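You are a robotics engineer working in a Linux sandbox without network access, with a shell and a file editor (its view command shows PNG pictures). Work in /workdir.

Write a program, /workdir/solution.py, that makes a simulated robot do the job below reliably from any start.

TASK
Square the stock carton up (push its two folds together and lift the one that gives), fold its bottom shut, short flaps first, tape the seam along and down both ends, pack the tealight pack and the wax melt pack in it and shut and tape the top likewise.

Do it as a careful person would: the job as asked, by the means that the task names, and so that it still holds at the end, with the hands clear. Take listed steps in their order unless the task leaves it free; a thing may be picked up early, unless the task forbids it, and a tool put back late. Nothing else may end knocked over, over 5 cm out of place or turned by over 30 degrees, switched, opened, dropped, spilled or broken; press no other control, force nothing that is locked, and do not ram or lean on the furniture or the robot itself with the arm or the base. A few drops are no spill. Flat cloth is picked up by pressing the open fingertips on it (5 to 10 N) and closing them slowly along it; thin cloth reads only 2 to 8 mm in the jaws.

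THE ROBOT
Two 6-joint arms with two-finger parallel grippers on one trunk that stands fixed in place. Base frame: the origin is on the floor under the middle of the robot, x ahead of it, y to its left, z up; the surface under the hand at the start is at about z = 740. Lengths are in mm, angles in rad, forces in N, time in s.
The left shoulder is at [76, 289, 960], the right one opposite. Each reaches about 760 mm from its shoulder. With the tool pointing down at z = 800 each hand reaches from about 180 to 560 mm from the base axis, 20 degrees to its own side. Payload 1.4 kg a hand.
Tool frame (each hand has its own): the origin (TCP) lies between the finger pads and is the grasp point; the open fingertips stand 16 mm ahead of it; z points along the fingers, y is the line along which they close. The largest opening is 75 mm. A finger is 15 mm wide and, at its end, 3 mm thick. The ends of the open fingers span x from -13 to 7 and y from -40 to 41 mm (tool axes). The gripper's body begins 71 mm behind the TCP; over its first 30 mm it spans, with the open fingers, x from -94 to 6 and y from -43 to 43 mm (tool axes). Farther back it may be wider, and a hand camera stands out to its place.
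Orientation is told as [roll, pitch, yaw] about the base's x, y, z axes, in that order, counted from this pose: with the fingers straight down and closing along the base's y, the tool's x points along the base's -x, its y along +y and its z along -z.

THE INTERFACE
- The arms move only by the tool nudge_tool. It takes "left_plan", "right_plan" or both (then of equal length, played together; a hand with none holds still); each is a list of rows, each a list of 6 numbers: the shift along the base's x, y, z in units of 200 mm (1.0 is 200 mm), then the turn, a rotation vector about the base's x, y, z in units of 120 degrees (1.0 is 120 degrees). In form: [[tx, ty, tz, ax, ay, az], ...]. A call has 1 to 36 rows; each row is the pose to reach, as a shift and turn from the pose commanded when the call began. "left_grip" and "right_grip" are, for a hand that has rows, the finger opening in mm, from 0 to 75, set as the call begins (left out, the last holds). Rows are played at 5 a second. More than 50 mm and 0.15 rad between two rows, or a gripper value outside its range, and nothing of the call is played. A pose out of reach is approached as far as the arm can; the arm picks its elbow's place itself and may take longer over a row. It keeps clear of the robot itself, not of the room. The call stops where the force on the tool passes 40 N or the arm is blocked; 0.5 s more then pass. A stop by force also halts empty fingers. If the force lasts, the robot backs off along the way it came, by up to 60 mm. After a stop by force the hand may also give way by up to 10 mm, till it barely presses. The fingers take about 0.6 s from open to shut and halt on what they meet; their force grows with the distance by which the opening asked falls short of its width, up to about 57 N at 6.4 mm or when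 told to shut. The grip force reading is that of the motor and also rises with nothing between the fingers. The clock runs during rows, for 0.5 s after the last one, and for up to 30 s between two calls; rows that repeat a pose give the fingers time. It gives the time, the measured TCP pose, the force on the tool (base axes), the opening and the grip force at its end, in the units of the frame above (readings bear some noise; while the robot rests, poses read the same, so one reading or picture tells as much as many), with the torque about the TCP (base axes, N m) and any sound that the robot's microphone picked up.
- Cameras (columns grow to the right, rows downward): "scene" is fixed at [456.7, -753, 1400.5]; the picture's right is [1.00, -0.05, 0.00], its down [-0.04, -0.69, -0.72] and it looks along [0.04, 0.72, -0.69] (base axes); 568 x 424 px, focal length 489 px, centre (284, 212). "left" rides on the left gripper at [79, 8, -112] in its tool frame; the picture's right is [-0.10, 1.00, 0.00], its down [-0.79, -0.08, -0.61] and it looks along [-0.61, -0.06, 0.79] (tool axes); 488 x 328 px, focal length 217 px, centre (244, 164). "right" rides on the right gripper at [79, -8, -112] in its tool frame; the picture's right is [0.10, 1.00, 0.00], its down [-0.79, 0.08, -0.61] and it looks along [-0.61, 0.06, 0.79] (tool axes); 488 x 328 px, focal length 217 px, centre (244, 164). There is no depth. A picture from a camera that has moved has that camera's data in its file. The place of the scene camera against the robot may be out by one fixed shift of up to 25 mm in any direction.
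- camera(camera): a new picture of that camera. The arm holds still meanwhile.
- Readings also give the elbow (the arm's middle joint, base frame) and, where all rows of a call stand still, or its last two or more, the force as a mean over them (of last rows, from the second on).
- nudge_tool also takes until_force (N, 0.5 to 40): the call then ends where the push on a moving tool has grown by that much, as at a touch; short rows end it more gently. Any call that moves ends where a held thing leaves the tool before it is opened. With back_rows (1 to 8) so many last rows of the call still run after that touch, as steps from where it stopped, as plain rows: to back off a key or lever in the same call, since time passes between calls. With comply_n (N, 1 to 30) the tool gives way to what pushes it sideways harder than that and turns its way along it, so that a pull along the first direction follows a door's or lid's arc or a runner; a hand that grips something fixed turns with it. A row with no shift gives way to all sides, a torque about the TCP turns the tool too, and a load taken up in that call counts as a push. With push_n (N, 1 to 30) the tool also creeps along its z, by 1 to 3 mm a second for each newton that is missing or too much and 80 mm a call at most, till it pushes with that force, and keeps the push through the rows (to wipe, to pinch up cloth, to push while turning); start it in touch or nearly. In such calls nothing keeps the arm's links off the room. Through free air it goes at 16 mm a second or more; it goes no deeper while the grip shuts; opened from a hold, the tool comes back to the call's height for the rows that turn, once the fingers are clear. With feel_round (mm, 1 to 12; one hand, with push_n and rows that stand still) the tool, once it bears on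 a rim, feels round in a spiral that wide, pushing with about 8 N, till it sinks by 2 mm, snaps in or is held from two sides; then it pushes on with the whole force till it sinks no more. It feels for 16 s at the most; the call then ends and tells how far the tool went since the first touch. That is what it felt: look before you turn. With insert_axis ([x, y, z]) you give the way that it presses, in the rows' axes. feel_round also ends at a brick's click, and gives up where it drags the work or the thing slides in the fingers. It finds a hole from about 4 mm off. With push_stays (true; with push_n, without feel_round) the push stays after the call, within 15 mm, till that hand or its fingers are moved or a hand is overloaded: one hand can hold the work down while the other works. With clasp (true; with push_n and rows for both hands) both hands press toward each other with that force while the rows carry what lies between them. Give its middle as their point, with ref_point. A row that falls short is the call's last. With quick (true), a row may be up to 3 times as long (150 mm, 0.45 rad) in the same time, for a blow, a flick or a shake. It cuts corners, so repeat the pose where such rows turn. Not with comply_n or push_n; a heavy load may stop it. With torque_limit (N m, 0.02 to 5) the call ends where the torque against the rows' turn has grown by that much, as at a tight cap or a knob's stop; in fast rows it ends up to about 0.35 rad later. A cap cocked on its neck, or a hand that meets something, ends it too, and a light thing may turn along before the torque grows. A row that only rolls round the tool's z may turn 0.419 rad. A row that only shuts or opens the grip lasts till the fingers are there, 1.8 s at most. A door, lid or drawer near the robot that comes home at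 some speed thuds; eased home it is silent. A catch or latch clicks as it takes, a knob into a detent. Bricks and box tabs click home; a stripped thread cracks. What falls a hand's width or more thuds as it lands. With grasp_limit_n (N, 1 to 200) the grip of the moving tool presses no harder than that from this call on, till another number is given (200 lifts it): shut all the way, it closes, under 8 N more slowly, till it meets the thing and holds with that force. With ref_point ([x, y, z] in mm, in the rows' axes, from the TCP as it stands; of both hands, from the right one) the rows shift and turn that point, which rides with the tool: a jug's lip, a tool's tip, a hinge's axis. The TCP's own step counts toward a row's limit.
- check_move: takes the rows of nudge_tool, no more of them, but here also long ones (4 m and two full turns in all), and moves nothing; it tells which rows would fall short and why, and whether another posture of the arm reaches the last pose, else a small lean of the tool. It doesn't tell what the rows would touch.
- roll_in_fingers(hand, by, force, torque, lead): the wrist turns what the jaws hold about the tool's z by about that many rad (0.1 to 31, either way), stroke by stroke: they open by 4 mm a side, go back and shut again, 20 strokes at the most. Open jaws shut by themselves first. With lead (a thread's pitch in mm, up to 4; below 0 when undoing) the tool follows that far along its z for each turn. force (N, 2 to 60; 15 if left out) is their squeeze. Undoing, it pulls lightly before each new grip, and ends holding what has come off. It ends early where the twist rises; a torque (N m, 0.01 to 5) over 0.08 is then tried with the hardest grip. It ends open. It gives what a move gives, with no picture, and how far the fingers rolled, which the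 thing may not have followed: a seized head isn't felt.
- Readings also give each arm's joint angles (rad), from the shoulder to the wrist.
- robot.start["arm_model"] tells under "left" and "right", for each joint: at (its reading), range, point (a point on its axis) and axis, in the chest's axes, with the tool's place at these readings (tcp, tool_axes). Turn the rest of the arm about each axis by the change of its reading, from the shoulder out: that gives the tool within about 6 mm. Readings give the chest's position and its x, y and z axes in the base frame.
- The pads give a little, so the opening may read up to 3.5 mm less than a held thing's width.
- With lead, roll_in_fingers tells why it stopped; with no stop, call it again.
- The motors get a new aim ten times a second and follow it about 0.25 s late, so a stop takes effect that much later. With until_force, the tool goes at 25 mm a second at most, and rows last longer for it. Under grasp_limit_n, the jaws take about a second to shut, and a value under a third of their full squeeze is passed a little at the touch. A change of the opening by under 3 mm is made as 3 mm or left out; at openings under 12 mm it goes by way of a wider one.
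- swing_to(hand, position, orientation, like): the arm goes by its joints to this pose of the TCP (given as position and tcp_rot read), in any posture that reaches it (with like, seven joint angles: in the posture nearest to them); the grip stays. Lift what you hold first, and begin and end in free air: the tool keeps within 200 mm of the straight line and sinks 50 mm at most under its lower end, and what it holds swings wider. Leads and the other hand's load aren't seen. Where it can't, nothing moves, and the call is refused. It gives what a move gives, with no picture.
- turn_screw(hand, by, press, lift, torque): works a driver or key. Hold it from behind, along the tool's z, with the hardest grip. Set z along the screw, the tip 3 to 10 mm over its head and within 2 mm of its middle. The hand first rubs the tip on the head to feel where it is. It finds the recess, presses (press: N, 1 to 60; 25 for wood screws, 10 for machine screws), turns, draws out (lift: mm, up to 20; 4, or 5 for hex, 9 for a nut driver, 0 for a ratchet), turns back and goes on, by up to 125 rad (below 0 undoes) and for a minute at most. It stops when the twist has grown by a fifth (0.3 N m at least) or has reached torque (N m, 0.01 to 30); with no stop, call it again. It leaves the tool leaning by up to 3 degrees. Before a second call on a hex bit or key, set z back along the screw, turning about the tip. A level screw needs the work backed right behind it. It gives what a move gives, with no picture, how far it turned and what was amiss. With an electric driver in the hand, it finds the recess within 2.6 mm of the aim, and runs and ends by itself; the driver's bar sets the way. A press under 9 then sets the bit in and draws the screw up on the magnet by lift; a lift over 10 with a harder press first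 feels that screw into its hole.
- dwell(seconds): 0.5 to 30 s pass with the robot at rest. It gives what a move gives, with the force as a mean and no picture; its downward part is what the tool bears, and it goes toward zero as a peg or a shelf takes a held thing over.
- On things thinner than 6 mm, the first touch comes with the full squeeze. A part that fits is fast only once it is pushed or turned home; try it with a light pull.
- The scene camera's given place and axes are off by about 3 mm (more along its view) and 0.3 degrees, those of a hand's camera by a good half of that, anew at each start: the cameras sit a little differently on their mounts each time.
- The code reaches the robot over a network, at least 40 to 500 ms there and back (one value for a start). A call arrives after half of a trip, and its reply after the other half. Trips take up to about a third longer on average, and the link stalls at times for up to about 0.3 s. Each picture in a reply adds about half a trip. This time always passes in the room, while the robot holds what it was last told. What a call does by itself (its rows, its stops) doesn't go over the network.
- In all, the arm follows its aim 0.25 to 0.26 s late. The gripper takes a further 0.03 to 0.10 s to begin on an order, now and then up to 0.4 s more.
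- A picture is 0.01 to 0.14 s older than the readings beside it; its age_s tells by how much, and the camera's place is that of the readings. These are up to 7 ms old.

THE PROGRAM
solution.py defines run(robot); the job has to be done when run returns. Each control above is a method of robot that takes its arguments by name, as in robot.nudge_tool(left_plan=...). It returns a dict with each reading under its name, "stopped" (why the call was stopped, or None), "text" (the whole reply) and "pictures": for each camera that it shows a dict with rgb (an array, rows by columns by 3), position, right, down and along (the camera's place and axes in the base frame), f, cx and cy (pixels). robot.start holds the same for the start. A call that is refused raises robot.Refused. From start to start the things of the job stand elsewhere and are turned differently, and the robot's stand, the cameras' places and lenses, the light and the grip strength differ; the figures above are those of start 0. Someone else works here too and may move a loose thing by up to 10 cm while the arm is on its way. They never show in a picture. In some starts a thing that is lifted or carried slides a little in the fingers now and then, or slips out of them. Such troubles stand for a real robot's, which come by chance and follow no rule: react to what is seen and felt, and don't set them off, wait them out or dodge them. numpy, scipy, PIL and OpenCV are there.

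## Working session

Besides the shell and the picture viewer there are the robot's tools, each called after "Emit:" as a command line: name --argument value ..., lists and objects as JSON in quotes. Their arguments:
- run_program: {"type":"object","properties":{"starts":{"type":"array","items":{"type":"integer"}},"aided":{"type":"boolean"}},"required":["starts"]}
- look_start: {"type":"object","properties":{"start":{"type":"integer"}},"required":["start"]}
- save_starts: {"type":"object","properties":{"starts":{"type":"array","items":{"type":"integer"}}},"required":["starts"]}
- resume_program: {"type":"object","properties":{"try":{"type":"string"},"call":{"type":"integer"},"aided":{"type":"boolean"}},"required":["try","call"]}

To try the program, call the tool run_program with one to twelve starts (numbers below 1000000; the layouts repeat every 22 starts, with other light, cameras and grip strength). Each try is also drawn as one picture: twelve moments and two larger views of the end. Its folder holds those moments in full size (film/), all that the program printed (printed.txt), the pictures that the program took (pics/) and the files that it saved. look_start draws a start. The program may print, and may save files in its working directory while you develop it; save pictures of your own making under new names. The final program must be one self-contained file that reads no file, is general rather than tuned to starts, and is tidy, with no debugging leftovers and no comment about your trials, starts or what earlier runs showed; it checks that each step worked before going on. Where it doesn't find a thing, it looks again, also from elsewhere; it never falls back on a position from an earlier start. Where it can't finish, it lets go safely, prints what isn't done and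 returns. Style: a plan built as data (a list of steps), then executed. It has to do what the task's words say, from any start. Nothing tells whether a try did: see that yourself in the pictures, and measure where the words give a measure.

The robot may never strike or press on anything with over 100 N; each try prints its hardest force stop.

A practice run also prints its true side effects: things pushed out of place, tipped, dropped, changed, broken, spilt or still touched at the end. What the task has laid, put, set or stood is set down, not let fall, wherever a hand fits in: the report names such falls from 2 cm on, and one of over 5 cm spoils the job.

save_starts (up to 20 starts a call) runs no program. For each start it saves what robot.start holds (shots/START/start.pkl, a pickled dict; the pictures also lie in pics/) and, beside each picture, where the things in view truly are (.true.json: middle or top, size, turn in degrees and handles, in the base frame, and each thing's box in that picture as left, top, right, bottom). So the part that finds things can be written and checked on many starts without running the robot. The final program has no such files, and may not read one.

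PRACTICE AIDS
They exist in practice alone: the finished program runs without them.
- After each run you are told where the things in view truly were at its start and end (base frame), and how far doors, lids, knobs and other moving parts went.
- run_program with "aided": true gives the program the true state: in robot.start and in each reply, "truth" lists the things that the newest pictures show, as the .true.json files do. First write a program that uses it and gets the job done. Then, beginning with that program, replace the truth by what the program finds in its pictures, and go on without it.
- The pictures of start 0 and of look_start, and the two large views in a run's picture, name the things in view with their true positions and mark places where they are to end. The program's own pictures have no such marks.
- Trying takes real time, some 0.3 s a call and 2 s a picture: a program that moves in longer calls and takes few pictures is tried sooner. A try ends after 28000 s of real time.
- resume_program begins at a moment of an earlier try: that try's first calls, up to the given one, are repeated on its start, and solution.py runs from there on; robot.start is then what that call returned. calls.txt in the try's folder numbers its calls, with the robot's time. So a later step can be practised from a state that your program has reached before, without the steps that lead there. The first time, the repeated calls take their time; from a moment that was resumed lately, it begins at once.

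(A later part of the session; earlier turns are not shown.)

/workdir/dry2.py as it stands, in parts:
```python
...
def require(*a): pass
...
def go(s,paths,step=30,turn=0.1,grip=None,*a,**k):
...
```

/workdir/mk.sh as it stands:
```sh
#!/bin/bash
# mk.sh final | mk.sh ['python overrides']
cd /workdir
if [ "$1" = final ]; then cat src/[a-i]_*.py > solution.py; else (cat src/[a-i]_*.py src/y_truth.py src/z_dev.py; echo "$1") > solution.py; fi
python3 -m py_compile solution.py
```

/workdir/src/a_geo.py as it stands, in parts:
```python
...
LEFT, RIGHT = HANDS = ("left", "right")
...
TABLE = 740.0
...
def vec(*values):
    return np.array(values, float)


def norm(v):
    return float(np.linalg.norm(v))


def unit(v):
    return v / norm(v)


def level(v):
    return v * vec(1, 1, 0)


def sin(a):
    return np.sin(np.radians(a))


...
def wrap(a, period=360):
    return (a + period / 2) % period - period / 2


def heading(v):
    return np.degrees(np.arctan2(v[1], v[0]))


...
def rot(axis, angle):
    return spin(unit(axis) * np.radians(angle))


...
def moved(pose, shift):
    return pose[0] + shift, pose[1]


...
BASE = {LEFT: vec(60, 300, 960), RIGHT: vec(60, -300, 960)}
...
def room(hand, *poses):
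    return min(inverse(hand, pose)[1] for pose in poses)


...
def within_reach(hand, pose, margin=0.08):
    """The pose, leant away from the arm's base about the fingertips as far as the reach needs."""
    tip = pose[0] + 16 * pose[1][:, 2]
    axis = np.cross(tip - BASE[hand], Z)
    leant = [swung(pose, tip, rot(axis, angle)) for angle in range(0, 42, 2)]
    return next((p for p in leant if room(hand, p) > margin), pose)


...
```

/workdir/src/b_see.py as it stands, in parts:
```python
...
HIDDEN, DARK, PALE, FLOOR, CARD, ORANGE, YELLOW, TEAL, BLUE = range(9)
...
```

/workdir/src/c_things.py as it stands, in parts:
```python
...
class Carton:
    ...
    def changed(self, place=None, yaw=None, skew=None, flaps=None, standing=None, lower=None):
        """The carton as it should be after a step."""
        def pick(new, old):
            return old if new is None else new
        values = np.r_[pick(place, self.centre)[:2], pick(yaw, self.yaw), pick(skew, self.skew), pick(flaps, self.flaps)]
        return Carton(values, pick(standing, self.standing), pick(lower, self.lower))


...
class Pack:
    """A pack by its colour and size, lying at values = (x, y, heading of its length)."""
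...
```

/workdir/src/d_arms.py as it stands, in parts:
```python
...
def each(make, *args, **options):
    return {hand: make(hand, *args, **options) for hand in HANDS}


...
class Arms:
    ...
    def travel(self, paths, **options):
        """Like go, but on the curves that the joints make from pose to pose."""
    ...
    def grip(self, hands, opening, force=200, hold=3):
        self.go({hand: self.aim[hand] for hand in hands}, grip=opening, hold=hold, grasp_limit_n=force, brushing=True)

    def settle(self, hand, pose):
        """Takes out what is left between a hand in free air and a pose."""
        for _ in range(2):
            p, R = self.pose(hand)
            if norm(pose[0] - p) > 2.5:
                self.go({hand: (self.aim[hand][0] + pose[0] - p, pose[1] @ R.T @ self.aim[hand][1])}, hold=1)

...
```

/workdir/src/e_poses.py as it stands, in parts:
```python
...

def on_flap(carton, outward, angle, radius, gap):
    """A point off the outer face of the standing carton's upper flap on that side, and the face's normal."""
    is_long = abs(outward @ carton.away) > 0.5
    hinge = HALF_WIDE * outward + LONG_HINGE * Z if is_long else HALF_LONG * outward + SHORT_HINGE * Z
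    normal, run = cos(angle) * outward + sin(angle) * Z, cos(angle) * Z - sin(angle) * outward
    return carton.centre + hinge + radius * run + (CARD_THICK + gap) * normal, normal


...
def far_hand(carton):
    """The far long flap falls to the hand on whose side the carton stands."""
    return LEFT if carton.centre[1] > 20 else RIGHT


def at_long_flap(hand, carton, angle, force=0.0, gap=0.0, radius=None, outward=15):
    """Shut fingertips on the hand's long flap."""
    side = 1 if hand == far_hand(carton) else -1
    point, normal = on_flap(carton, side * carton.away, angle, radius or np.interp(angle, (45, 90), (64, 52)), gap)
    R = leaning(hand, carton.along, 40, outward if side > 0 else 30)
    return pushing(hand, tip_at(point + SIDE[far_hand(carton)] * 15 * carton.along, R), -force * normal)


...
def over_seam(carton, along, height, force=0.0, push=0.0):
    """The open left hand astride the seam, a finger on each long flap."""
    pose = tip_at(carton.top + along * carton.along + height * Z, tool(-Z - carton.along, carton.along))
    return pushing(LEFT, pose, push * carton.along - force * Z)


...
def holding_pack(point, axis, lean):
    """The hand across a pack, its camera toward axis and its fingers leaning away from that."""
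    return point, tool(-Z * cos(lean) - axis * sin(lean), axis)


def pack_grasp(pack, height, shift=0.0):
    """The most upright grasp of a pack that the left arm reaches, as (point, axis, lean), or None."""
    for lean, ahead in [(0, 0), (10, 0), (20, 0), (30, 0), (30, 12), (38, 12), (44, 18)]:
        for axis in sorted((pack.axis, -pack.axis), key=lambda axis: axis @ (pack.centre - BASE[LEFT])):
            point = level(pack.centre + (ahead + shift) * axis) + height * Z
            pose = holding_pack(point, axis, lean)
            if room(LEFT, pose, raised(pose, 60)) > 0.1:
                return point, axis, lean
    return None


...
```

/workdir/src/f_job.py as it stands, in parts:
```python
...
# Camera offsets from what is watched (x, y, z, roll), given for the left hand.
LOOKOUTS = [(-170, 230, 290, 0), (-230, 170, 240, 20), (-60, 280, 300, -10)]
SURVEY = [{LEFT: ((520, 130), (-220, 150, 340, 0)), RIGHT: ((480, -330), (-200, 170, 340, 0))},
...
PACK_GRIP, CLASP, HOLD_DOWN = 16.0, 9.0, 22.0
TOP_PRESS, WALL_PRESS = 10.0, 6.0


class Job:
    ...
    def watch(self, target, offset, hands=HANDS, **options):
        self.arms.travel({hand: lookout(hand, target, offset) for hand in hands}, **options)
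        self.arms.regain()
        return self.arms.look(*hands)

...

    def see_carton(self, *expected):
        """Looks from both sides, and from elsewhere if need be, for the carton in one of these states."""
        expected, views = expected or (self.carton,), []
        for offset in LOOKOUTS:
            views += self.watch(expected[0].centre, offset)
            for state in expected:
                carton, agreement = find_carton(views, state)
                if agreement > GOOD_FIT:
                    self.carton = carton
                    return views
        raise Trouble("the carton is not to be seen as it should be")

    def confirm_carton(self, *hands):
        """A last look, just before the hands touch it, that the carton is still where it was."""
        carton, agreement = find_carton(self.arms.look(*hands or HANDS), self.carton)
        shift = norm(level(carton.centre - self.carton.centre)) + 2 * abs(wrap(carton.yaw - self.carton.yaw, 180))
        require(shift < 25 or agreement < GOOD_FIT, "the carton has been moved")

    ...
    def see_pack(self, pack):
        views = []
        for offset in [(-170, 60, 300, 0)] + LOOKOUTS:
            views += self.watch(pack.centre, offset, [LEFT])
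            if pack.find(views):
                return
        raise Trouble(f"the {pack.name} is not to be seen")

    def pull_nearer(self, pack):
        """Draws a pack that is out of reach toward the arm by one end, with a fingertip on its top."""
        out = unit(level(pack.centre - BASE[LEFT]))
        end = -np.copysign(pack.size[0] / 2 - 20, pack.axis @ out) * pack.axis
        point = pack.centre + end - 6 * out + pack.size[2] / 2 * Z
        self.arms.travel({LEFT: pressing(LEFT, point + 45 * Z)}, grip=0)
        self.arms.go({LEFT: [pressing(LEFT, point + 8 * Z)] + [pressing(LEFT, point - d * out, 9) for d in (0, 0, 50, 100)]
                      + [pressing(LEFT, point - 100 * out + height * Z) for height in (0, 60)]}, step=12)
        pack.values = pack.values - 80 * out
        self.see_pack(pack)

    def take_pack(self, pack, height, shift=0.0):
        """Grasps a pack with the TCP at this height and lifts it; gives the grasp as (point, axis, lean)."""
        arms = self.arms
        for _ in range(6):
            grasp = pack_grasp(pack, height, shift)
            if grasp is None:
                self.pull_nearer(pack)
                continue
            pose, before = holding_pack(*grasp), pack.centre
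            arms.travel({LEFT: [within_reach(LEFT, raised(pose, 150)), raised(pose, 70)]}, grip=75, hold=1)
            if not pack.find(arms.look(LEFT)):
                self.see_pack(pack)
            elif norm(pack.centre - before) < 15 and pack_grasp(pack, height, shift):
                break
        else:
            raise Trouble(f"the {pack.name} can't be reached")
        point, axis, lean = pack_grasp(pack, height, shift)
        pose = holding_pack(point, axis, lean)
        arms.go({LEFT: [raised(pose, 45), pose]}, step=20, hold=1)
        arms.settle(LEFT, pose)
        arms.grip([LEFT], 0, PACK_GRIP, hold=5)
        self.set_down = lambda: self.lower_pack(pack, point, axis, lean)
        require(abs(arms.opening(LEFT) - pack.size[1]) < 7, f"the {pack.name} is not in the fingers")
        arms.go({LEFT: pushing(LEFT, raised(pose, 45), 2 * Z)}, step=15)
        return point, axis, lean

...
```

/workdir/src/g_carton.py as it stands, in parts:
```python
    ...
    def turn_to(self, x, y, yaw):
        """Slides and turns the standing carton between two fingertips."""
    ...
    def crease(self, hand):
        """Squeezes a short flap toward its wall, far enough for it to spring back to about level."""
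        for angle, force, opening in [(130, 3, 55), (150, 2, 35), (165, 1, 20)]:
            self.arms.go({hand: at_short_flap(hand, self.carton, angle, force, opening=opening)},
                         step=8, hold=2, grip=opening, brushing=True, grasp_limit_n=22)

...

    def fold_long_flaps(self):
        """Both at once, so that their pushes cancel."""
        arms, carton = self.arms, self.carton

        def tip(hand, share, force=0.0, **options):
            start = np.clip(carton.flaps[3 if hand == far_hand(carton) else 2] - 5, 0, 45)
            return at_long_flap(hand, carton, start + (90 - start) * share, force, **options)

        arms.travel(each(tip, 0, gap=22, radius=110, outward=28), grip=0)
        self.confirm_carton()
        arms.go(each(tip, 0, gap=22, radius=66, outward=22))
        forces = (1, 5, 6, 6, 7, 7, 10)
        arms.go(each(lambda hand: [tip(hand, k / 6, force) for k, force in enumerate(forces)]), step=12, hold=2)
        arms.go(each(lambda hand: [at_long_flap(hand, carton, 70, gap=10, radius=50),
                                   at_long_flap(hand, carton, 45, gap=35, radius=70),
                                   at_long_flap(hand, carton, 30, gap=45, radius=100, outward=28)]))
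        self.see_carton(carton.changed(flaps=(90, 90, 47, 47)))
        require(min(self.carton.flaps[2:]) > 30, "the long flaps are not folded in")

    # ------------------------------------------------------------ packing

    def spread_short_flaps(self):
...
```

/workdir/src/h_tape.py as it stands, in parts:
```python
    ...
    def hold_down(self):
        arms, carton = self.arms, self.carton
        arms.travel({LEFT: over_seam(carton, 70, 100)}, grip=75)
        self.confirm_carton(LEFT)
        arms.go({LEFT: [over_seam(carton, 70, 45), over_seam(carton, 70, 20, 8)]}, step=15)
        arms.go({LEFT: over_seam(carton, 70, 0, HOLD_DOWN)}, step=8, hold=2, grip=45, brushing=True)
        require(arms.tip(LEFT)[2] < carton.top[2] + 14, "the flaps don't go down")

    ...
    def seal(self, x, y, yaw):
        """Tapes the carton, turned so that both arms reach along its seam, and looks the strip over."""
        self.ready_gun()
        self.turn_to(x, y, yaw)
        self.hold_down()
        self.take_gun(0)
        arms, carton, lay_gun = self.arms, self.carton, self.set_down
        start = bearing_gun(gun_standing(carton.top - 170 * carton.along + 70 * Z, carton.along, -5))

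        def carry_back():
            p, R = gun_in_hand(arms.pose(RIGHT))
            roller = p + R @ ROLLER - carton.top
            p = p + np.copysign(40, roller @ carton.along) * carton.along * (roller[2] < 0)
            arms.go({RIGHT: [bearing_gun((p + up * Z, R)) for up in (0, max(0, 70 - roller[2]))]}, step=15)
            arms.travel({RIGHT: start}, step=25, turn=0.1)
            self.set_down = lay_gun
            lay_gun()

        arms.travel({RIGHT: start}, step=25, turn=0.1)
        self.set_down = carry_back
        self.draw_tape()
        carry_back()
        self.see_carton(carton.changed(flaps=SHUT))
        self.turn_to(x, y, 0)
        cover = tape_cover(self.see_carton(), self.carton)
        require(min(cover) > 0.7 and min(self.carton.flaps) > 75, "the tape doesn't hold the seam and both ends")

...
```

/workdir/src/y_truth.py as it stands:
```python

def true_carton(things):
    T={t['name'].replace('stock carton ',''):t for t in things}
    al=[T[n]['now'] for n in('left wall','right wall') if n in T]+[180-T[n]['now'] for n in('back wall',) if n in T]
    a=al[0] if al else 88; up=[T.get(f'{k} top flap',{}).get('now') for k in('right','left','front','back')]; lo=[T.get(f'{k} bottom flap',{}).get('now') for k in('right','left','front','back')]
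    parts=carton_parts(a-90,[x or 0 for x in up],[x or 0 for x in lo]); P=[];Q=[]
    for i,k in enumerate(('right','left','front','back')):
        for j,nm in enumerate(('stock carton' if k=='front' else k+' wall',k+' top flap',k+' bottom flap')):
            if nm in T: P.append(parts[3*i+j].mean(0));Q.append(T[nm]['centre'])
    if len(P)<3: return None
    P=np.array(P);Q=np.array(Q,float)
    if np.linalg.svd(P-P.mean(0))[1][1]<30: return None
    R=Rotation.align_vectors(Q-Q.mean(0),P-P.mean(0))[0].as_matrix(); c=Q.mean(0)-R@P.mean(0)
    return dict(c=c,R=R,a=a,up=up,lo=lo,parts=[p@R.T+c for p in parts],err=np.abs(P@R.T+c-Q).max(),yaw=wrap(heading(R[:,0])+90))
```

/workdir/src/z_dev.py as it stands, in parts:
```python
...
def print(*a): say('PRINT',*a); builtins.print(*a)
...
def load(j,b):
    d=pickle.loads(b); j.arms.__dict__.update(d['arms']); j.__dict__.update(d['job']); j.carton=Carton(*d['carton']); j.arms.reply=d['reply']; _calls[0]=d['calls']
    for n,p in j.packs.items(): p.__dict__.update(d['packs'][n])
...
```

View /workdir/v/a.png

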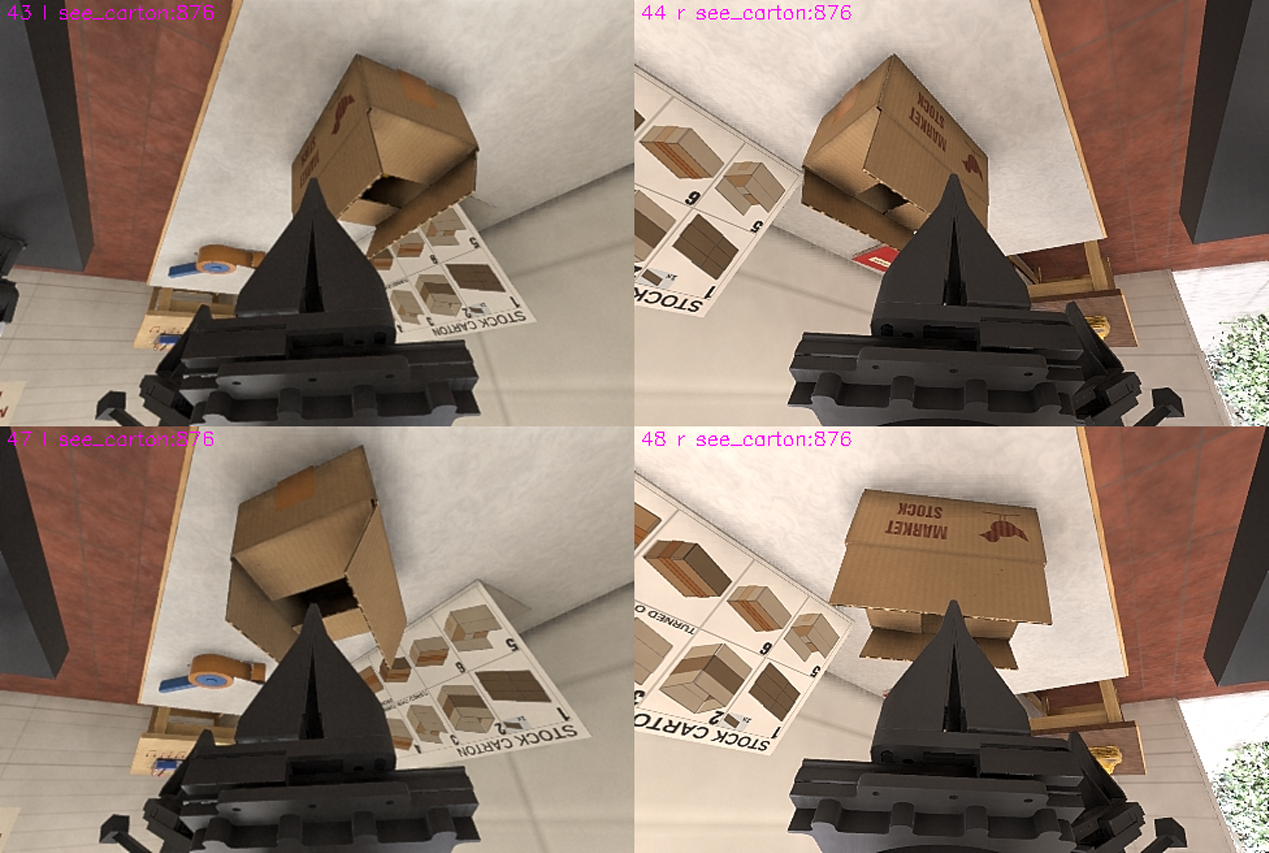

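```bash
cd /workdir && cat tab2.py; cat dm.py; cat dry2.py
```

```text
from cal import *
for i in range(22):
    T={}
    for c in ('scene','left','right'):
        for t in json.load(open(f'shots/{i}/pics/000_{c}.true.json'))['things']: T[t['name']]=t
    s=pickle.load(open(f'shots/{i}/start.pkl','rb'))
    C=true_carton(list(T.values()))
    f=lambda n: '%4.0f %4.0f %4.0f'%(*T[n]['centre'][:2],T[n]['yaw']) if n in T else '   -    -    -'
    print('%2d'%i,'box','%4.0f %4.0f %4.0f'%(*C['c'][:2],C['yaw']) if C else '   -    -    -','| tea',f('tealight pack'),'| wax',f('wax melt pack'),'| gun',f('blue tape gun'),'| L %3.0f %4.0f R %3.0f %4.0f'%(*s['left_position'][:2],*s['right_position'][:2]), [n for n in T if not any(k in n for k in('carton','pack','gun'))])
import sys; sys.argv=sys.argv[:1]+[]
exec(open('/workdir/dry2.py').read())
def near(A,B): return min((round(float(np.linalg.norm(q[:,None]-p[None],axis=2).min()-r-s)),a,b) for a,(q,r) in A.items() for b,(p,s) in B.items())
def cart(x,y,yaw,lower=OPEN,flaps=SHUT): return Carton([x,y,yaw,0,*flaps],True,lower)
def gunat(c,al,h,lean): return gun_standing(c.top+al*c.along+h*Z,c.along,lean)
"""dry2.py LAYOUT... : kinematic dry run: reach, arm-arm, hand-table, hand-carton on travel"""
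import sys,os,pickle,json
os.environ['DRY']='1'; os.makedirs('/tmp/dry',exist_ok=True); os.chdir('/tmp/dry')
SRC=''.join(open('/workdir/src/'+f).read() for f in sorted(os.listdir('/workdir/src')) if f[0]<'z' and f.endswith('.py'))
exec(SRC.replace('origin += (at','_ = (at').replace('origin[2] +=','_ =').replace('trim[:] +=','_ =').replace('if at[2] < -4','if 1'))
def seg(a,b,n): return np.linspace(vec(*a),vec(*b),n)
def parts(h,pose,w):
    p,R=pose; P={}
    poly=[(5,16),(-7,16),(-30,-18),(-55,-45),(-92,-65),(-92,-78),(7,-78),(5,16)]
    e=np.vstack([seg(a,b,5) for a,b in zip(poly,poly[1:])]); th=np.interp(e[:,1],[-70,16],[20,3])
    q=np.vstack([np.c_[e[:,0],s*(w/2+k*th),e[:,1]] for k in(0,1) for s in(1,-1)]); P['fing']=(q[q[:,2]<0]@R.T+p,0); P['tip']=(q[q[:,2]>=0]@R.T+p,0)
    P['body']=(np.array([(x,y,z) for x in np.linspace(-94,6,4) for y in np.linspace(-43,43,4) for z in(-71,-101)])@R.T+p,0)
    cy=8*SIDE[h]; P['rod']=(seg((-20,0,-115),(85,cy,-118),8)@R.T+p,6); P['cam']=(vec(85,cy,-118)[None]@R.T+p,17)
    P['wrist']=(seg((-44,0,-110),(-44,0,-166),3)@R.T+p,32)
    J=chain(h,inverse(h,pose)[0])[1]; P['motor']=(seg(J[3],J[4],3),38); P['fore']=(seg(J[2],J[3],10),28)
    return P
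def to_block(q,B):
    c=B.mean(0); A=np.array([B[4]-B[0],B[2]-B[0],B[1]-B[0]])/2; s=np.linalg.norm(A,axis=1); d=np.abs((q-c)@(A/s[:,None]).T)-s
    return (np.linalg.norm(np.maximum(d,0),axis=1)+np.minimum(d.max(1),0)).min()
def apart(A,B):
    f=lambda P:(np.vstack([q for q,r in P.values()]),np.concatenate([[r]*len(q) for q,r in P.values()]))
    (a,ra),(b,rb)=f(A),f(B); return (np.linalg.norm(a[:,None]-b[None],axis=2)-ra[:,None]-rb[None]).min()
class Fake:
    class Refused(Exception): pass
    def __init__(s,i): s.start=pickle.load(open(f'/workdir/shots/{i}/start.pkl','rb')); s.s=dict(s.start,text=''); s.n=0; s.rows=0
    def nudge_tool(s,**a):
        s.s=dict(s.s); s.n+=1
        for h in HANDS:
            if h+'_plan' in a:
                r=vec(*a[h+'_plan'][-1]); R=spin(r[3:]*np.radians(120))@Rotation.from_euler('xyz',s.s[h+'_tcp_rot']).as_matrix()
                s.s[h+'_position']=list(vec(*s.s[h+'_position'])+r[:3]*200); s.s[h+'_tcp_rot']=list(Rotation.from_matrix(R).as_euler('xyz')); n=len(a[h+'_plan'])
                if h+'_grip' in a: s.s[h+'_grip_width']=a[h+'_grip']
        s.rows+=n; return s.s
    def swing_to(s,**k): return s.s
def require(*a): pass
Arms.look=lambda s,*h:[]
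Pack.find=lambda s,v:True
Job.find_gun=lambda s,v:True
find_carton0=find_carton
def find_carton(v,e): return e,1
def tape_cover(*a): return [1]
FRICTION=LOAD_FRICTION=SAG=np.zeros(6)
go0=Arms.go; seen={}
def go(s,paths,step=30,turn=0.1,grip=None,*a,**k):
    f=sys._getframe(1); trav=False
    while f.f_code.co_name in('go','travel','grip','settle','watch','roll','shut','along_top','see_carton','see_pack'): trav|=f.f_code.co_name=='travel'; f=f.f_back
    w=f'{f.f_code.co_name}:'+SRC.split('\n')[f.f_lineno-1].strip()[:60]
    P={h:p if isinstance(p,list) else [p] for h,p in paths.items()}
    keys=[{h:p[min(i,len(p)-1)] for h,p in P.items()} for i in range(max(map(len,P.values())))]
    bad={}
    def note(k,v,lim):
        if v<lim: bad[k]=min(bad.get(k,1e9),v)
    for row in filled([{h:s.aim[h] for h in P}]+keys,30,0.15):
        H={}
        for h in HANDS:
            pose=row.get(h,s.aim[h]); q,m=inverse(h,pose); H[h]=parts(h,pose,s.opening(h))
            if h not in row: continue
            j=np.argmin(np.r_[q-LIMITS[:,0],LIMITS[:,1]-q]); note(f'{h[0]} reach'+('span' if min((q-LIMITS[:,0]).min(),(LIMITS[:,1]-q).min())>m else f'q{j%6}{"-+"[j//6]}'),100*m,3)
            for n,(q,r) in H[h].items():
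                if n not in('tip','fing'): note(f'{h[0]} {n}-table',q[:,2].min()-r-740,8)
                note(f'{h[0]} {n}-platform',np.maximum(q[:,0]-170,q[:,2]-880).min()-r,15)
                if trav and J.carton is not None and f.f_code.co_name not in('survey',):
                    c=EXP[0] or J.carton; note(f'{h[0]} {n}-carton',min(to_block(q,B) for B in c.parts)-r,12)
                if trav:
                    for p in J.packs.values():
                        if p.values[0] is not None and not J.set_down: note(f'{h[0]} {n}-{p.name[:3]}',to_block(q,p.model(p.values)[0][2][0])-r,8)
        note("arms",apart(*H.values()),int(os.environ.get("GAP",62)))
    if bad:
        o=f"{STEP[0]:2d} {w} {({k:round(float(v)) for k,v in bad.items()})}"; key=(STEP[0],w,tuple(bad))
        if key not in seen: print(LAY,o)
        seen[key]=1
    return go0(s,paths,step,turn,grip,*a,**k)
Arms.go=go; EXP=[None]; STEP=[0]
sc0=Job.see_carton
def sc(s,*e):
    EXP[0]=e[0] if e else None; r=sc0(s,*e); EXP[0]=None; return r
Job.see_carton=sc
EDGE={4:380,12:380,8:230,15:230,17:230,18:230}
last=int(os.environ.get('LAST',99))
for LAY in map(int,sys.argv[1:]):
    T={t['name']:t for c in('scene','left','right') for t in json.load(open(f'/workdir/shots/{LAY}/pics/000_{c}.true.json'))['things']}
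    F=Fake(LAY); J=Job(F); C=true_carton(list(T.values())); STEP[0]=0
    J.arms.travel({h:within_reach(h,raised(J.arms.aim[h],30)) for h in HANDS})
    for spots in SURVEY: J.arms.travel({h:lookout(h,vec(*sp,TABLE),o) for h,(sp,o) in spots.items()})
    J.carton=Carton([*C['c'][:2],C['yaw'],FLAT,*OPEN],False,OPEN); J.edge=EDGE.get(LAY,280); g=T.get('blue tape gun',dict(centre=(502,-541),yaw=10)); J.gun=vec(*g['centre'][:2],g['yaw'])
    for p in J.packs.values(): p.values=vec(*T[p.name]['centre'][:2],T[p.name]['yaw'])
    for STEP[0],(n,s,*a) in list(enumerate(PLAN))[1:last+1]: s(J,*a)
    if last==99: J.clear_hands(); print(LAY,'calls',F.n,'rows',F.rows)
```

```bash
cd /workdir && python3 tab2.py && cat > /tmp/pk.py <<'E'
exec(open('/workdir/dm.py').read())
for i in range(22):
    T={t['name']:t for c in('scene','left','right') for t in json.load(open(f'/workdir/shots/{i}/pics/000_{c}.true.json'))['things']}
    o=[]
    for p in (Pack('tealight pack',YELLOW,(125,46,40)),Pack('wax melt pack',TEAL,(95,54,36))):
        p.values=vec(*T[p.name]['centre'][:2],T[p.name]['yaw']); g=pack_grasp(p,TABLE+27); d=level(p.centre-BASE[LEFT])
        o.append((round(norm(d)),round(wrap(p.values[2]-heading(d),180)),g and g[2]))
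    print(i,o)
E
python3 /tmp/pk.py
```

```text
 0 box  498 -225    8 | tea  432  136 -108 | wax  639   92  118 | gun  502 -491   10 | L 320   89 R 351 -179 []
 1 box  473 -285    8 | tea  445   49  107 | wax  568   13  178 | gun  502 -591   10 | L 300  403 R 211 -509 []
 2 box  536 -194   31 | tea  393  104  -40 | wax  697  109 -178 | gun  502 -541   10 | L 280  440 R 355 -229 []
 3 box  424 -110   13 | tea  532  343  118 | wax  650   89  -68 | gun  502 -441   10 | L 303  552 R 314 -108 []
 4 box  505 -214    3 | tea  589  176 -163 | wax  741  151   85 | gun    -    -    - | L 274  449 R 251 -474 []
 5 box  530 -233    3 | tea  493  261   87 | wax  638   84  -38 | gun    -    -    - | L 318  108 R 357 -171 []
 6 box  503 -252   -9 | tea  497  168  -83 | wax  463   28 -127 | gun  552 -591   10 | L 286  428 R 235 -493 []
 7 box  505 -191  -11 | tea  391  160    0 | wax  543   82  -11 | gun  502 -541   10 | L 274  451 R 311 -539 []
 8 box  414 -263    7 | tea  505   80 -163 | wax  364   87  104 | gun  452 -541   10 | L 294  410 R 317 -234 []
 9 box  473 -150    0 | tea  422  255   95 | wax  617  223 -167 | gun  502 -491   10 | L 311  542 R 274 -448 []
10 box  513 -279   12 | tea  418  133   67 | wax  519   56  108 | gun    -    -    - | L 294  415 R 338 -201 []
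11 box  504 -231  -23 | tea  363  115   99 | wax  600   87  -24 | gun    -    -    - | L 317  110 R 341 -251 []
12 box  498  -48   -2 | tea  516  253  102 | wax  708  231 -140 | gun    -    -    - | L 368  264 R 324  -82 []
13 box  476 -220  -33 | tea  496   52  -30 | wax  493  261  -14 | gun    -    -    - | L 344  500 R 299 -146 []
14 box  502 -235  -17 | tea  582   51  149 | wax  739  185   57 | gun  552 -541   10 | L 280  440 R 243 -484 []
15 box  362 -246    5 | tea  408  130 -120 | wax  608  167  -15 | gun    -    -    - | L 288  430 R 293 -159 []
16 box  455 -123   13 | tea  560  274 -148 | wax  542  145  109 | gun    -    -    - | L 307  542 R 254 -103 []
17 box  418 -193  -27 | tea  345   75 -157 | wax  528  133  154 | gun  452 -591   10 | L 276  444 R 330 -216 []
18 box  485  -86  106 | tea  451  261 -166 | wax  483  146   62 | gun    -    -    - | L 271  455 R 306 -129 []
19 box  479 -308   21 | tea  506  135  -25 | wax  581    7 -163 | gun  502 -641   10 | L 300  399 R 209 -510 []
20 box  525 -194   10 | tea  459  174  -77 | wax  617  169  140 | gun    -    -    - | L 270  453 R 351 -179 []
21 box  511 -294   12 | tea  457   21 -123 | wax  620  131  -55 | gun  502 -591   10 | L 295  410 R 348 -286 []
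0 [(407, -84, 0), (615, -42, 44)]
1 [(460, -40, 0), (583, 27, 30)]
2 [(386, -10, 0), (665, 19, 44)]
3 [(474, -67, 0), (627, -48, None)]
4 [(543, 30, 20), (697, -83, None)]
5 [(435, -88, 0), (617, -18, 38)]
6 [(457, -66, 0), (486, 87, 0)]
7 [(359, 23, 0), (530, 13, 20)]
8 [(496, 43, 10), (371, -41, 0)]
9 [(365, -78, 0), (562, 21, 30)]
10 [(395, -88, 0), (520, -44, 20)]
11 [(355, -50, 0), (580, -2, 30)]
12 [(458, -72, 0), (652, 46, None)]
13 [(502, 0, 10), (435, -9, 0)]
14 [(578, -5, 30), (689, 67, None)]
15 [(387, 86, 0), (564, -1, 30)]
16 [(501, 35, 10), (506, -53, 10)]
17 [(363, 61, 0), (497, -6, 10)]
18 [(393, 20, 0), (450, 82, 0)]
19 [(476, -5, 10), (598, 46, 38)]
20 [(418, -59, 0), (572, -27, 30)]
21 [(485, -88, 0), (585, -38, 30)]
```

```bash
cd /workdir && python3 - <<'E'
import re
def sub(f,a,b):
    s=open(f).read(); assert s.count(a)==1,(f,a,s.count(a)); open(f,'w').write(s.replace(a,b))
def between(f,a,b,new):
    s=open(f).read(); i=s.index(a); j=s.index(b,i); open(f,'w').write(s[:i]+new+s[j:])
between('src/g_carton.py','    def fold_long_flaps(self):','    # ------------------------------------------------------------ packing','''    def fold_long_flaps(self):
        """Both at once, so that their pushes cancel; a flap that is already part way in is pushed nearer its crease."""
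        arms, carton = self.arms, self.carton

        def tip(hand, angle, force=0.0, gap=0.0, radius=None, outward=15):
            rest = carton.flaps[3 if hand == far_hand(carton) else 2]
            stiffness = np.clip((angle - rest) / (0.42 * angle + 5), 0.25, 1) if rest > 15 else 1
            radius = radius or stiffness * np.interp(angle, (45, 90), (64, 52))
            return at_long_flap(hand, carton, max(angle, rest - 3), force, gap, radius, outward)

        arms.travel(each(tip, 0, gap=22, radius=110, outward=28), grip=0)
        self.confirm_carton()
        arms.go(each(tip, 0, gap=16, outward=22))
        stages = [(0, 1), (15, 4), (30, 5.5), (45, 6), (60, 7), (75, 7), (90, 10)]
        arms.go(each(lambda hand: [tip(hand, *stage) for stage in stages]), step=12, hold=2)
        arms.go(each(lambda hand: [at_long_flap(hand, carton, 70, 50, gap=10), at_long_flap(hand, carton, 45, 70, gap=35),
                                   at_long_flap(hand, carton, 30, 100, gap=45, outward=28)]))
        self.see_carton(carton.changed(flaps=(90, 90, 47, 47)), lookouts=LOOKOUTS[::-1])
        require(min(self.carton.flaps[2:]) > FOLDED, "the long flaps are not folded in")

''')
sub('src/g_carton.py','return at_long_flap(hand, carton, max(angle, rest - 3), force, gap, radius, outward)','return at_long_flap(hand, carton, max(angle, rest - 3), radius, force, gap, outward)')
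sub('src/e_poses.py','def at_long_flap(hand, carton, angle, force=0.0, gap=0.0, radius=None, outward=15):','def at_long_flap(hand, carton, angle, radius, force=0.0, gap=0.0, outward=15):')
sub('src/e_poses.py','angle, radius or np.interp(angle, (45, 90), (64, 52)), gap)','angle, radius, gap)')
sub('src/f_job.py','def see_carton(self, *expected):','def see_carton(self, *expected, lookouts=LOOKOUTS):')
sub('src/f_job.py','''        for offset in LOOKOUTS:
            views += self.watch(expected[0].centre, offset)''','''        for offset in lookouts:
            views += self.watch(expected[0].centre, offset)''')
sub('src/f_job.py','(-60, 280, 300, -10)]','(-40, 280, 270, -10)]')
sub('src/f_job.py','TOP_PRESS, WALL_PRESS = 10.0, 6.0\n','TOP_PRESS, WALL_PRESS = 10.0, 6.0\nFOLDED = 36.0   # long flaps that have sprung back no farther than this reach under the open fingertips\n')
sub('src/h_tape.py','''        arms.go({LEFT: over_seam(carton, 70, 0, HOLD_DOWN)}, step=8''','''        require(arms.tip(LEFT)[2] > carton.top[2] + 6, "the long flaps don't carry the fingers")
        arms.go({LEFT: over_seam(carton, 70, 0, HOLD_DOWN)}, step=8''')
sub('src/h_tape.py','''        self.turn_to(x, y, yaw)
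        self.hold_down()''','''        if min(self.carton.flaps[2:]) < FOLDED:
            self.turn_to(x, y, 0)
            self.fold_long_flaps()
        self.turn_to(x, y, yaw)
        require(min(self.carton.flaps[2:]) > FOLDED, "the long flaps stand open")
        self.hold_down()''')
between('src/f_job.py','    def pull_nearer(self, pack):','    def take_pack(','''    def pull_nearer(self, pack):
        """Draws a pack that is out of reach in by its near end; one that lies crosswise is first swept round."""
        arms, out = self.arms, unit(level(pack.centre - BASE[LEFT]))
        slant = wrap(pack.values[2] - heading(out), 180)
        axis, side = rot(Z, slant) @ out, np.sign(slant) * np.cross(Z, out)
        end = level(pack.centre) - pack.size[0] / 2 * axis + (TABLE + 27) * Z
        if abs(slant) > 52:
            corner = end - (pack.size[1] / 2 * abs(sin(slant)) - 2) * out - 4 * Z
            path = [reaching(corner + shift * side, out) for shift in (-35, 0, 40, 85)]
            arms.travel({LEFT: within_reach(LEFT, moved(path[0], 70 * Z - 40 * out))}, grip=0)
            arms.go({LEFT: path[0]}, step=20, hold=1)
            arms.settle(LEFT, path[0])
            arms.go({LEFT: path[1:] + [moved(path[-1], 40 * Z - 50 * out)]}, step=12)
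        else:
            toward = rot(Z, slant - np.clip(slant, -12, 12)) @ out
            pose, goal = reaching(end + 16 * axis, toward), reaching(end - 85 * out, out)
            arms.travel({LEFT: within_reach(LEFT, moved(pose, 70 * Z - 60 * toward))}, grip=75)
            arms.go({LEFT: [moved(pose, -45 * toward), pose]}, step=15, hold=1)
            arms.grip([LEFT], 0, PACK_GRIP, hold=5)
            arms.go({LEFT: goal}, step=15, brushing=True)
            arms.grip([LEFT], 75)
            arms.go({LEFT: moved(goal, 70 * Z - 40 * out)})
            pack.values = vec(*(end + (pack.size[0] / 2 - 101) * out)[:2], heading(out))
        self.see_pack(pack)

''')
sub('src/e_poses.py','(38, 12), (44, 18)]','(38, 12)]')
sub('src/e_poses.py','def pack_grasp(','''def reaching(point, toward):
    """The left hand low over the table and leaning far out, at a point or as near to it as it gets."""
    poses = [holding_pack(point - short * toward, -toward, lean) for short in (0, 4, 8, 12) for lean in (40, 46, 52)]
    return next((pose for pose in poses if room(LEFT, pose) > 0.06), poses[-1])


def pack_grasp(''')
E
./mk.sh 'ATTEMPTS=1;LAST=1' && GAP=45 python3 dry2.py 9 4 14 3 2>&1 | cut -c1-200
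```

```text
9  5 stand_up:arms.travel(each(pinch, 0, 30, 156, 15, centre=here)) {'l tip-carton': 8, 'r tip-carton': 6, 'l fing-carton': 7, 'r fing-carton': 2}
9  7 fold_long_flaps:arms.travel(each(tip, 0, gap=22, radius=110, outward=28), gr {'r tip-carton': 8}
9  7 fold_long_flaps:arms.go(each(lambda hand: [tip(hand, *stage) for stage in st {'arms': 28}
Traceback (most recent call last):
  File "/workdir/dry2.py", line 87, in <module>
    for STEP[0],(n,s,*a) in list(enumerate(PLAN))[1:last+1]: s(J,*a)
                                                             ~^^^^^^
  File "<string>", line 1304, in fold_long_flaps
TypeError: sc() got an unexpected keyword argument 'lookouts'
```

```bash
cd /workdir && sed -i 's/def sc(s,\*e):/def sc(s,*e,**k):/; s/r=sc0(s,\*e);/r=sc0(s,*e,**k);/' dry2.py && GAP=45 python3 dry2.py 9 4 14 3 2>&1 | cut -c1-200
```

```text
9  5 stand_up:arms.travel(each(pinch, 0, 30, 156, 15, centre=here)) {'l tip-carton': 8, 'r tip-carton': 6, 'l fing-carton': 7, 'r fing-carton': 2}
9  7 fold_long_flaps:arms.travel(each(tip, 0, gap=22, radius=110, outward=28), gr {'r tip-carton': 8}
9  7 fold_long_flaps:arms.go(each(lambda hand: [tip(hand, *stage) for stage in st {'arms': 28}
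9 10 stand_up:arms.travel(each(pinch, 0, 30, 156, 15, centre=here)) {'l tip-carton': 8, 'r tip-carton': 5, 'l fing-carton': 8, 'r fing-carton': 1}
9 14 sc:def moved(pose, shift): {'r tip-carton': 10}
9 15 fold_long_flaps:arms.travel(each(tip, 0, gap=22, radius=110, outward=28), gr {'l tip-carton': 12, 'arms': 43}
9 15 fold_long_flaps:arms.go(each(lambda hand: [tip(hand, *stage) for stage in st {'arms': 37}
9 calls 287 rows 2570
Traceback (most recent call last):
  File "/workdir/dry2.py", line 87, in <module>
    for STEP[0],(n,s,*a) in list(enumerate(PLAN))[1:last+1]: s(J,*a)
                                                             ~^^^^^^
  File "<string>", line 974, in set_packs_aside
  File "<string>", line 947, in take_pack
Trouble: the wax melt pack can't be reached
```

```bash
cd /workdir && python3 - <<'E'
def sub(f,a,b):
    s=open(f).read(); assert s.count(a)==1,(f,a,s.count(a)); open(f,'w').write(s.replace(a,b))
sub('src/f_job.py','''40 * Z - 50 * out)]}, step=12)
''','''40 * Z - 50 * out)]}, step=12)
            pack.values = vec(*(pack.centre + 12 * out + 25 * side)[:2], heading(out) + slant / 3)
''')
E
cat > ed.py <<'E'
def sub(f,a,b):
    f='/workdir/src/'+f; s=open(f).read(); assert s.count(a)==1,(f,a,s.count(a)); open(f,'w').write(s.replace(a,b))
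def span(f,a,b,new):
    f='/workdir/src/'+f; s=open(f).read(); assert s.count(a)==1,(f,a,s.count(a)); i=s.index(a); j=s.index(b,i); open(f,'w').write(s[:i]+new+s[j:])
E
LAST=1 GAP=45 python3 dry2.py 4 14 3 12 0 2 2>&1 | cut -c1-200; ./mk.sh 'ATTEMPTS=1;LAST=1'
```

```text
(no output)
```

Emit:
run_program --starts '[4,14,3,12]' --aided true

```text
start 4: the program ran to its end; ended at 90 s after 49 calls; force stops 1, the hardest at 40 N; side effects: none; picture: runs/059_start4/film.png
truly, at the start (base frame, mm): stock carton middle [501.0, -134.0, 742.0], turned -87.0 degrees; tealight pack middle [589.0, 176.0, 760.0], turned -163.0 degrees; stock carton inside top [457.0, -137.0, 823.0], turned -87.0 degrees; wax melt pack middle [741.0, 151.0, 758.0], turned 85.0 degrees; stock carton back bottom flap middle [419.0, -299.0, 751.0], turned to 0.0 degrees (shut 90.0, open 0.0); stock carton back wall middle [510.0, -294.0, 751.0], turned to 178.0 degrees (shut 90.0, open 0.0)
truly, at the end (base frame, mm): tealight pack middle [461.0, 419.0, 760.0], turned -180.0 degrees; stock carton inside top [457.0, -137.0, 823.0], turned -87.0 degrees; wax melt pack middle [770.0, 51.0, 758.0], turned 129.0 degrees; stock carton back bottom flap middle [419.0, -299.0, 751.0], turned to 0.0 degrees (shut 90.0, open 0.0); stock carton back wall middle [510.0, -294.0, 751.0], turned to 178.0 degrees (shut 90.0, open 0.0); stock carton front bottom flap middle [410.0, -140.0, 742.0], turned to 0.0 degrees (shut 90.0, open 0.0); stock carton left bottom flap middle [412.0, -109.0, 748.0], turned to 0.0 degrees (shut 90.0, open 0.0); stock carton left wall middle [499.0, -104.0, 748.0], turned to 2.0 degrees (shut 90.0, open 0.0); stock carton back top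 flap middle [601.0, -289.0, 751.0], turned to 0.0 degrees (shut 90.0, open 0.0); stock carton front top flap middle [592.0, -129.0, 742.0], turned to 0.0 degrees (shut 90.0, open 0.0); stock carton left top flap middle [587.0, -99.0, 748.0], turned to 0.0 degrees (shut 90.0, open 0.0); blue tape gun middle [602.0, -491.0, 769.0], turned 10.0 degrees
truly, parts that move: stock carton back bottom flap turns from 90 (shut) to 0 (open) degrees: 0 at the start, 0 to 0 on the way, 0 at the end; stock carton back wall turns from 90 (shut) to 0 (open) degrees: 178 at the start, 178 to 178 on the way, 178 at the end; stock carton back top flap turns from 90 (shut) to 0 (open) degrees: 0 at the start, 0 to 0 on the way, 0 at the end; stock carton front bottom flap turns from 90 (shut) to 0 (open) degrees: 0 at the start, 0 to 0 on the way, 0 at the end; stock carton left bottom flap turns from 90 (shut) to 0 (open) degrees: 0 at the start, 0 to 0 on the way, 0 at the end; stock carton left wall turns from 90 (shut) to 0 (open) degrees: 2 at the start, 2 to 2 on the way, 2 at the end; stock carton left top flap turns from 90 (shut) to 0 (open) degrees: 0 at the start, 0 to 0 on the way, 0 at the end; stock carton right bottom flap turns from 90 (shut) to 0 (open) degrees: -0 at the start, -0 to -0 on the way, -0 at the end
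Could not set the packs aside: stopped in row 7 (left hand): the force on the tool passed its limit at 40 N (the readings are from after the stop); the commanded pose is now the measured one
Not done: set the packs aside

start 14: the program ran to its end; ended at 186 s after 75 calls; force stops 0; side effects: none; picture: runs/059_start14/film.png
truly, at the start (base frame, mm): stock carton middle [525.0, -159.0, 742.0], turned -107.0 degrees; tealight pack middle [582.0, 51.0, 760.0], turned 149.0 degrees; stock carton inside top [483.0, -146.0, 823.0], turned -107.0 degrees; wax melt pack middle [739.0, 185.0, 758.0], turned 57.0 degrees; stock carton right bottom flap middle [386.0, -314.0, 745.0], turned to -0.0 degrees (shut 90.0, open 0.0); stock carton back bottom flap middle [391.0, -285.0, 751.0], turned to 0.0 degrees (shut 90.0, open 0.0); stock carton back wall middle [478.0, -312.0, 751.0], turned to 178.0 degrees (shut 90.0, open 0.0); blue tape gun middle [552.0, -541.0, 769.0], turned 10.0 degrees; stock carton back top flap middle [565.0, -339.0, 751.0], turned to 0.0 degrees (shut 90.0, open 0.0)
truly, at the end (base frame, mm): stock carton middle [525.0, -159.0, 742.0], turned -107.0 degrees; stock carton inside top [483.0, -146.0, 823.0], turned -107.0 degrees; wax melt pack middle [821.0, 256.0, 758.0], turned 28.0 degrees; stock carton back bottom flap middle [391.0, -285.0, 751.0], turned to 0.0 degrees (shut 90.0, open 0.0); stock carton back wall middle [478.0, -312.0, 751.0], turned to 178.0 degrees (shut 90.0, open 0.0); stock carton front bottom flap middle [438.0, -132.0, 742.0], turned to 0.0 degrees (shut 90.0, open 0.0); stock carton back top flap middle [565.0, -339.0, 751.0], turned to 0.0 degrees (shut 90.0, open 0.0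); stock carton left bottom flap middle [451.0, -104.0, 748.0], turned to 0.0 degrees (shut 90.0, open 0.0); stock carton left wall middle [534.0, -130.0, 748.0], turned to 2.0 degrees (shut 90.0, open 0.0); stock carton front top flap middle [613.0, -186.0, 742.0], turned to 0.0 degrees (shut 90.0, open 0.0); stock carton left top flap middle [618.0, -156.0, 748.0], turned to 0.0 degrees (shut 90.0, open 0.0); blue tape gun middle [552.0, -541.0, 769.0], turned 10.0 degrees
truly, parts that move: stock carton right bottom flap turns from 90 (shut) to 0 (open) degrees: -0 at the start, -0 to -0 on the way, -0 at the end; stock carton back bottom flap turns from 90 (shut) to 0 (open) degrees: 0 at the start, 0 to 0 on the way, 0 at the end; stock carton back wall turns from 90 (shut) to 0 (open) degrees: 178 at the start, 178 to 178 on the way, 178 at the end; stock carton back top flap turns from 90 (shut) to 0 (open) degrees: 0 at the start, 0 to 0 on the way, 0 at the end; stock carton front bottom flap turns from 90 (shut) to 0 (open) degrees: 0 at the start, 0 to 0 on the way, 0 at the end; stock carton left bottom flap turns from 90 (shut) to 0 (open) degrees: 0 at the start, 0 to 0 on the way, 0 at the end; stock carton left wall turns from 90 (shut) to 0 (open) degrees: 2 at the start, 2 to 2 on the way, 2 at the end; stock carton front top flap turns from 90 (shut) to 0 (open) degrees: 0 at the start, 0 to 0 on the way, 0 at the end
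Could not set the packs aside: the wax melt pack can't be reached
Not done: set the packs aside

start 3: the program ran to its end; ended at 87 s after 44 calls; force stops 0; side effects: none; picture: runs/059_start3/film.png
truly, at the start (base frame, mm): stock carton middle [406.0, -32.0, 742.0], turned -77.0 degrees; tealight pack middle [532.0, 343.0, 760.0], turned 118.0 degrees; stock carton inside top [362.0, -42.0, 823.0], turned -77.0 degrees; wax melt pack middle [650.0, 89.0, 758.0], turned -68.0 degrees; stock carton front bottom flap middle [317.0, -52.0, 742.0], turned to 0.0 degrees (shut 90.0, open 0.0); stock carton left bottom flap middle [314.0, -22.0, 748.0], turned to 0.0 degrees (shut 90.0, open 0.0); stock carton back bottom flap middle [353.0, -208.0, 751.0], turned to 0.0 degrees (shut 90.0, open 0.0); stock carton left wall middle [399.0, -2.0, 748.0], turned to 2.0 degrees (shut 90.0, open 0.0); stock carton back wall middle [442.0, -187.0, 751.0], turned to 178.0 degrees (shut 90.0, open 0.0); stock carton front top flap middle [495.0, -11.0, 742.0], turned to 0.0 degrees (shut 90.0, open 0.0); stock carton left top flap middle [484.0, 17.0, 748.0], turned to 0.0 degrees (shut 90.0, open 0.0); stock carton back top flap middle [531.0, -167.0, 751.0], turned to 0.0 degrees (shut 90.0, open 0.0); blue tape gun middle [502.0, -441.0, 769.0], turned 10.0 degrees
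truly, at the end (base frame, mm): stock carton middle [406.0, -32.0, 742.0], turned -77.0 degrees; tealight pack middle [417.0, 414.0, 760.0], turned 180.0 degrees; stock carton inside top [362.0, -42.0, 823.0], turned -77.0 degrees; wax melt pack middle [408.0, 325.0, 758.0], turned 0.0 degrees; stock carton back bottom flap middle [353.0, -208.0, 751.0], turned to 0.0 degrees (shut 90.0, open 0.0); stock carton back wall middle [442.0, -187.0, 751.0], turned to 178.0 degrees (shut 90.0, open 0.0); blue tape gun middle [502.0, -441.0, 769.0], turned 10.0 degrees; stock carton back top flap middle [531.0, -167.0, 751.0], turned to 0.0 degrees (shut 90.0, open 0.0); stock carton front bottom flap middle [317.0, -52.0, 742.0], turned to 0.0 degrees (shut 90.0, open 0.0); stock carton left bottom flap middle [314.0, -22.0, 748.0], turned to 0.0 degrees (shut 90.0, open 0.0); stock carton left wall middle [399.0, -2.0, 748.0], turned to 2.0 degrees (shut 90.0, open 0.0); stock carton left top flap middle [484.0, 17.0, 748.0], turned to 0.0 degrees (shut 90.0, open 0.0); stock carton front top flap middle [495.0, -11.0, 742.0], turned to 0.0 degrees (shut 90.0, open 0.0)
truly, parts that move: stock carton front bottom flap turns from 90 (shut) to 0 (open) degrees: 0 at the start, 0 to 0 on the way, 0 at the end; stock carton left bottom flap turns from 90 (shut) to 0 (open) degrees: 0 at the start, 0 to 0 on the way, 0 at the end; stock carton back bottom flap turns from 90 (shut) to 0 (open) degrees: 0 at the start, 0 to 0 on the way, 0 at the end; stock carton left wall turns from 90 (shut) to 0 (open) degrees: 2 at the start, 2 to 2 on the way, 2 at the end; stock carton back wall turns from 90 (shut) to 0 (open) degrees: 178 at the start, 178 to 178 on the way, 178 at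 the end; stock carton front top flap turns from 90 (shut) to 0 (open) degrees: 0 at the start, 0 to 0 on the way, 0 at the end; stock carton left top flap turns from 90 (shut) to 0 (open) degrees: 0 at the start, 0 to 0 on the way, 0 at the end; stock carton back top flap turns from 90 (shut) to 0 (open) degrees: 0 at the start, 0 to 0 on the way, 0 at the end

start 12: the program ran to its end; ended at 85 s after 44 calls; force stops 0; side effects: none; picture: runs/059_start12/film.png
truly, at the start (base frame, mm): stock carton middle [501.0, 32.0, 742.0], turned -92.0 degrees; tealight pack middle [516.0, 253.0, 760.0], turned 102.0 degrees; stock carton inside top [456.0, 34.0, 823.0], turned -92.0 degrees; wax melt pack middle [708.0, 231.0, 758.0], turned -140.0 degrees; stock carton back bottom flap middle [403.0, -124.0, 751.0], turned to 0.0 degrees (shut 90.0, open 0.0); stock carton front bottom flap middle [409.0, 36.0, 742.0], turned to 0.0 degrees (shut 90.0, open 0.0); stock carton back wall middle [494.0, -128.0, 751.0], turned to 178.0 degrees (shut 90.0, open 0.0); stock carton left bottom flap middle [415.0, 66.0, 748.0], turned to 0.0 degrees (shut 90.0, open 0.0); stock carton left wall middle [502.0, 62.0, 748.0], turned to 2.0 degrees (shut 90.0, open 0.0); stock carton back top flap middle [586.0, -131.0, 751.0], turned to 0.0 degrees (shut 90.0, open 0.0); stock carton front top flap middle [592.0, 28.0, 742.0], turned to 0.0 degrees (shut 90.0, open 0.0); stock carton left top flap middle [589.0, 59.0, 748.0], turned to 0.0 degrees (shut 90.0, open 0.0)
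truly, at the end (base frame, mm): stock carton middle [501.0, 32.0, 742.0], turned -92.0 degrees; tealight pack middle [464.0, 420.0, 760.0], turned -179.0 degrees; stock carton inside top [456.0, 34.0, 823.0], turned -92.0 degrees; wax melt pack middle [458.0, 329.0, 758.0], turned 180.0 degrees; stock carton right bottom flap middle [406.0, -154.0, 745.0], turned to -0.0 degrees (shut 90.0, open 0.0); stock carton back bottom flap middle [403.0, -124.0, 751.0], turned to 0.0 degrees (shut 90.0, open 0.0); stock carton back wall middle [494.0, -128.0, 751.0], turned to 178.0 degrees (shut 90.0, open 0.0); stock carton left bottom flap middle [415.0, 66.0, 748.0], turned to 0.0 degrees (shut 90.0, open 0.0); stock carton front bottom flap middle [409.0, 36.0, 742.0], turned to 0.0 degrees (shut 90.0, open 0.0); stock carton left wall middle [502.0, 62.0, 748.0], turned to 2.0 degrees (shut 90.0, open 0.0); blue tape gun middle [602.0, -441.0, 769.0], turned 10.0 degrees; stock carton back top flap middle [586.0, -131.0, 751.0], turned to 0.0 degrees (shut 90.0, open 0.0); stock carton left top flap middle [589.0, 59.0, 748.0], turned to 0.0 degrees (shut 90.0, open 0.0)
truly, parts that move: stock carton back bottom flap turns from 90 (shut) to 0 (open) degrees: 0 at the start, 0 to 0 on the way, 0 at the end; stock carton front bottom flap turns from 90 (shut) to 0 (open) degrees: 0 at the start, 0 to 0 on the way, 0 at the end; stock carton back wall turns from 90 (shut) to 0 (open) degrees: 178 at the start, 178 to 178 on the way, 178 at the end; stock carton left bottom flap turns from 90 (shut) to 0 (open) degrees: 0 at the start, 0 to 0 on the way, 0 at the end; stock carton left wall turns from 90 (shut) to 0 (open) degrees: 2 at the start, 2 to 2 on the way,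 2 at the end; stock carton back top flap turns from 90 (shut) to 0 (open) degrees: 0 at the start, 0 to 0 on the way, 0 at the end; stock carton front top flap turns from 90 (shut) to 0 (open) degrees: 0 at the start, 0 to 0 on the way, 0 at the end; stock carton left top flap turns from 90 (shut) to 0 (open) degrees: 0 at the start, 0 to 0 on the way, 0 at the end
```

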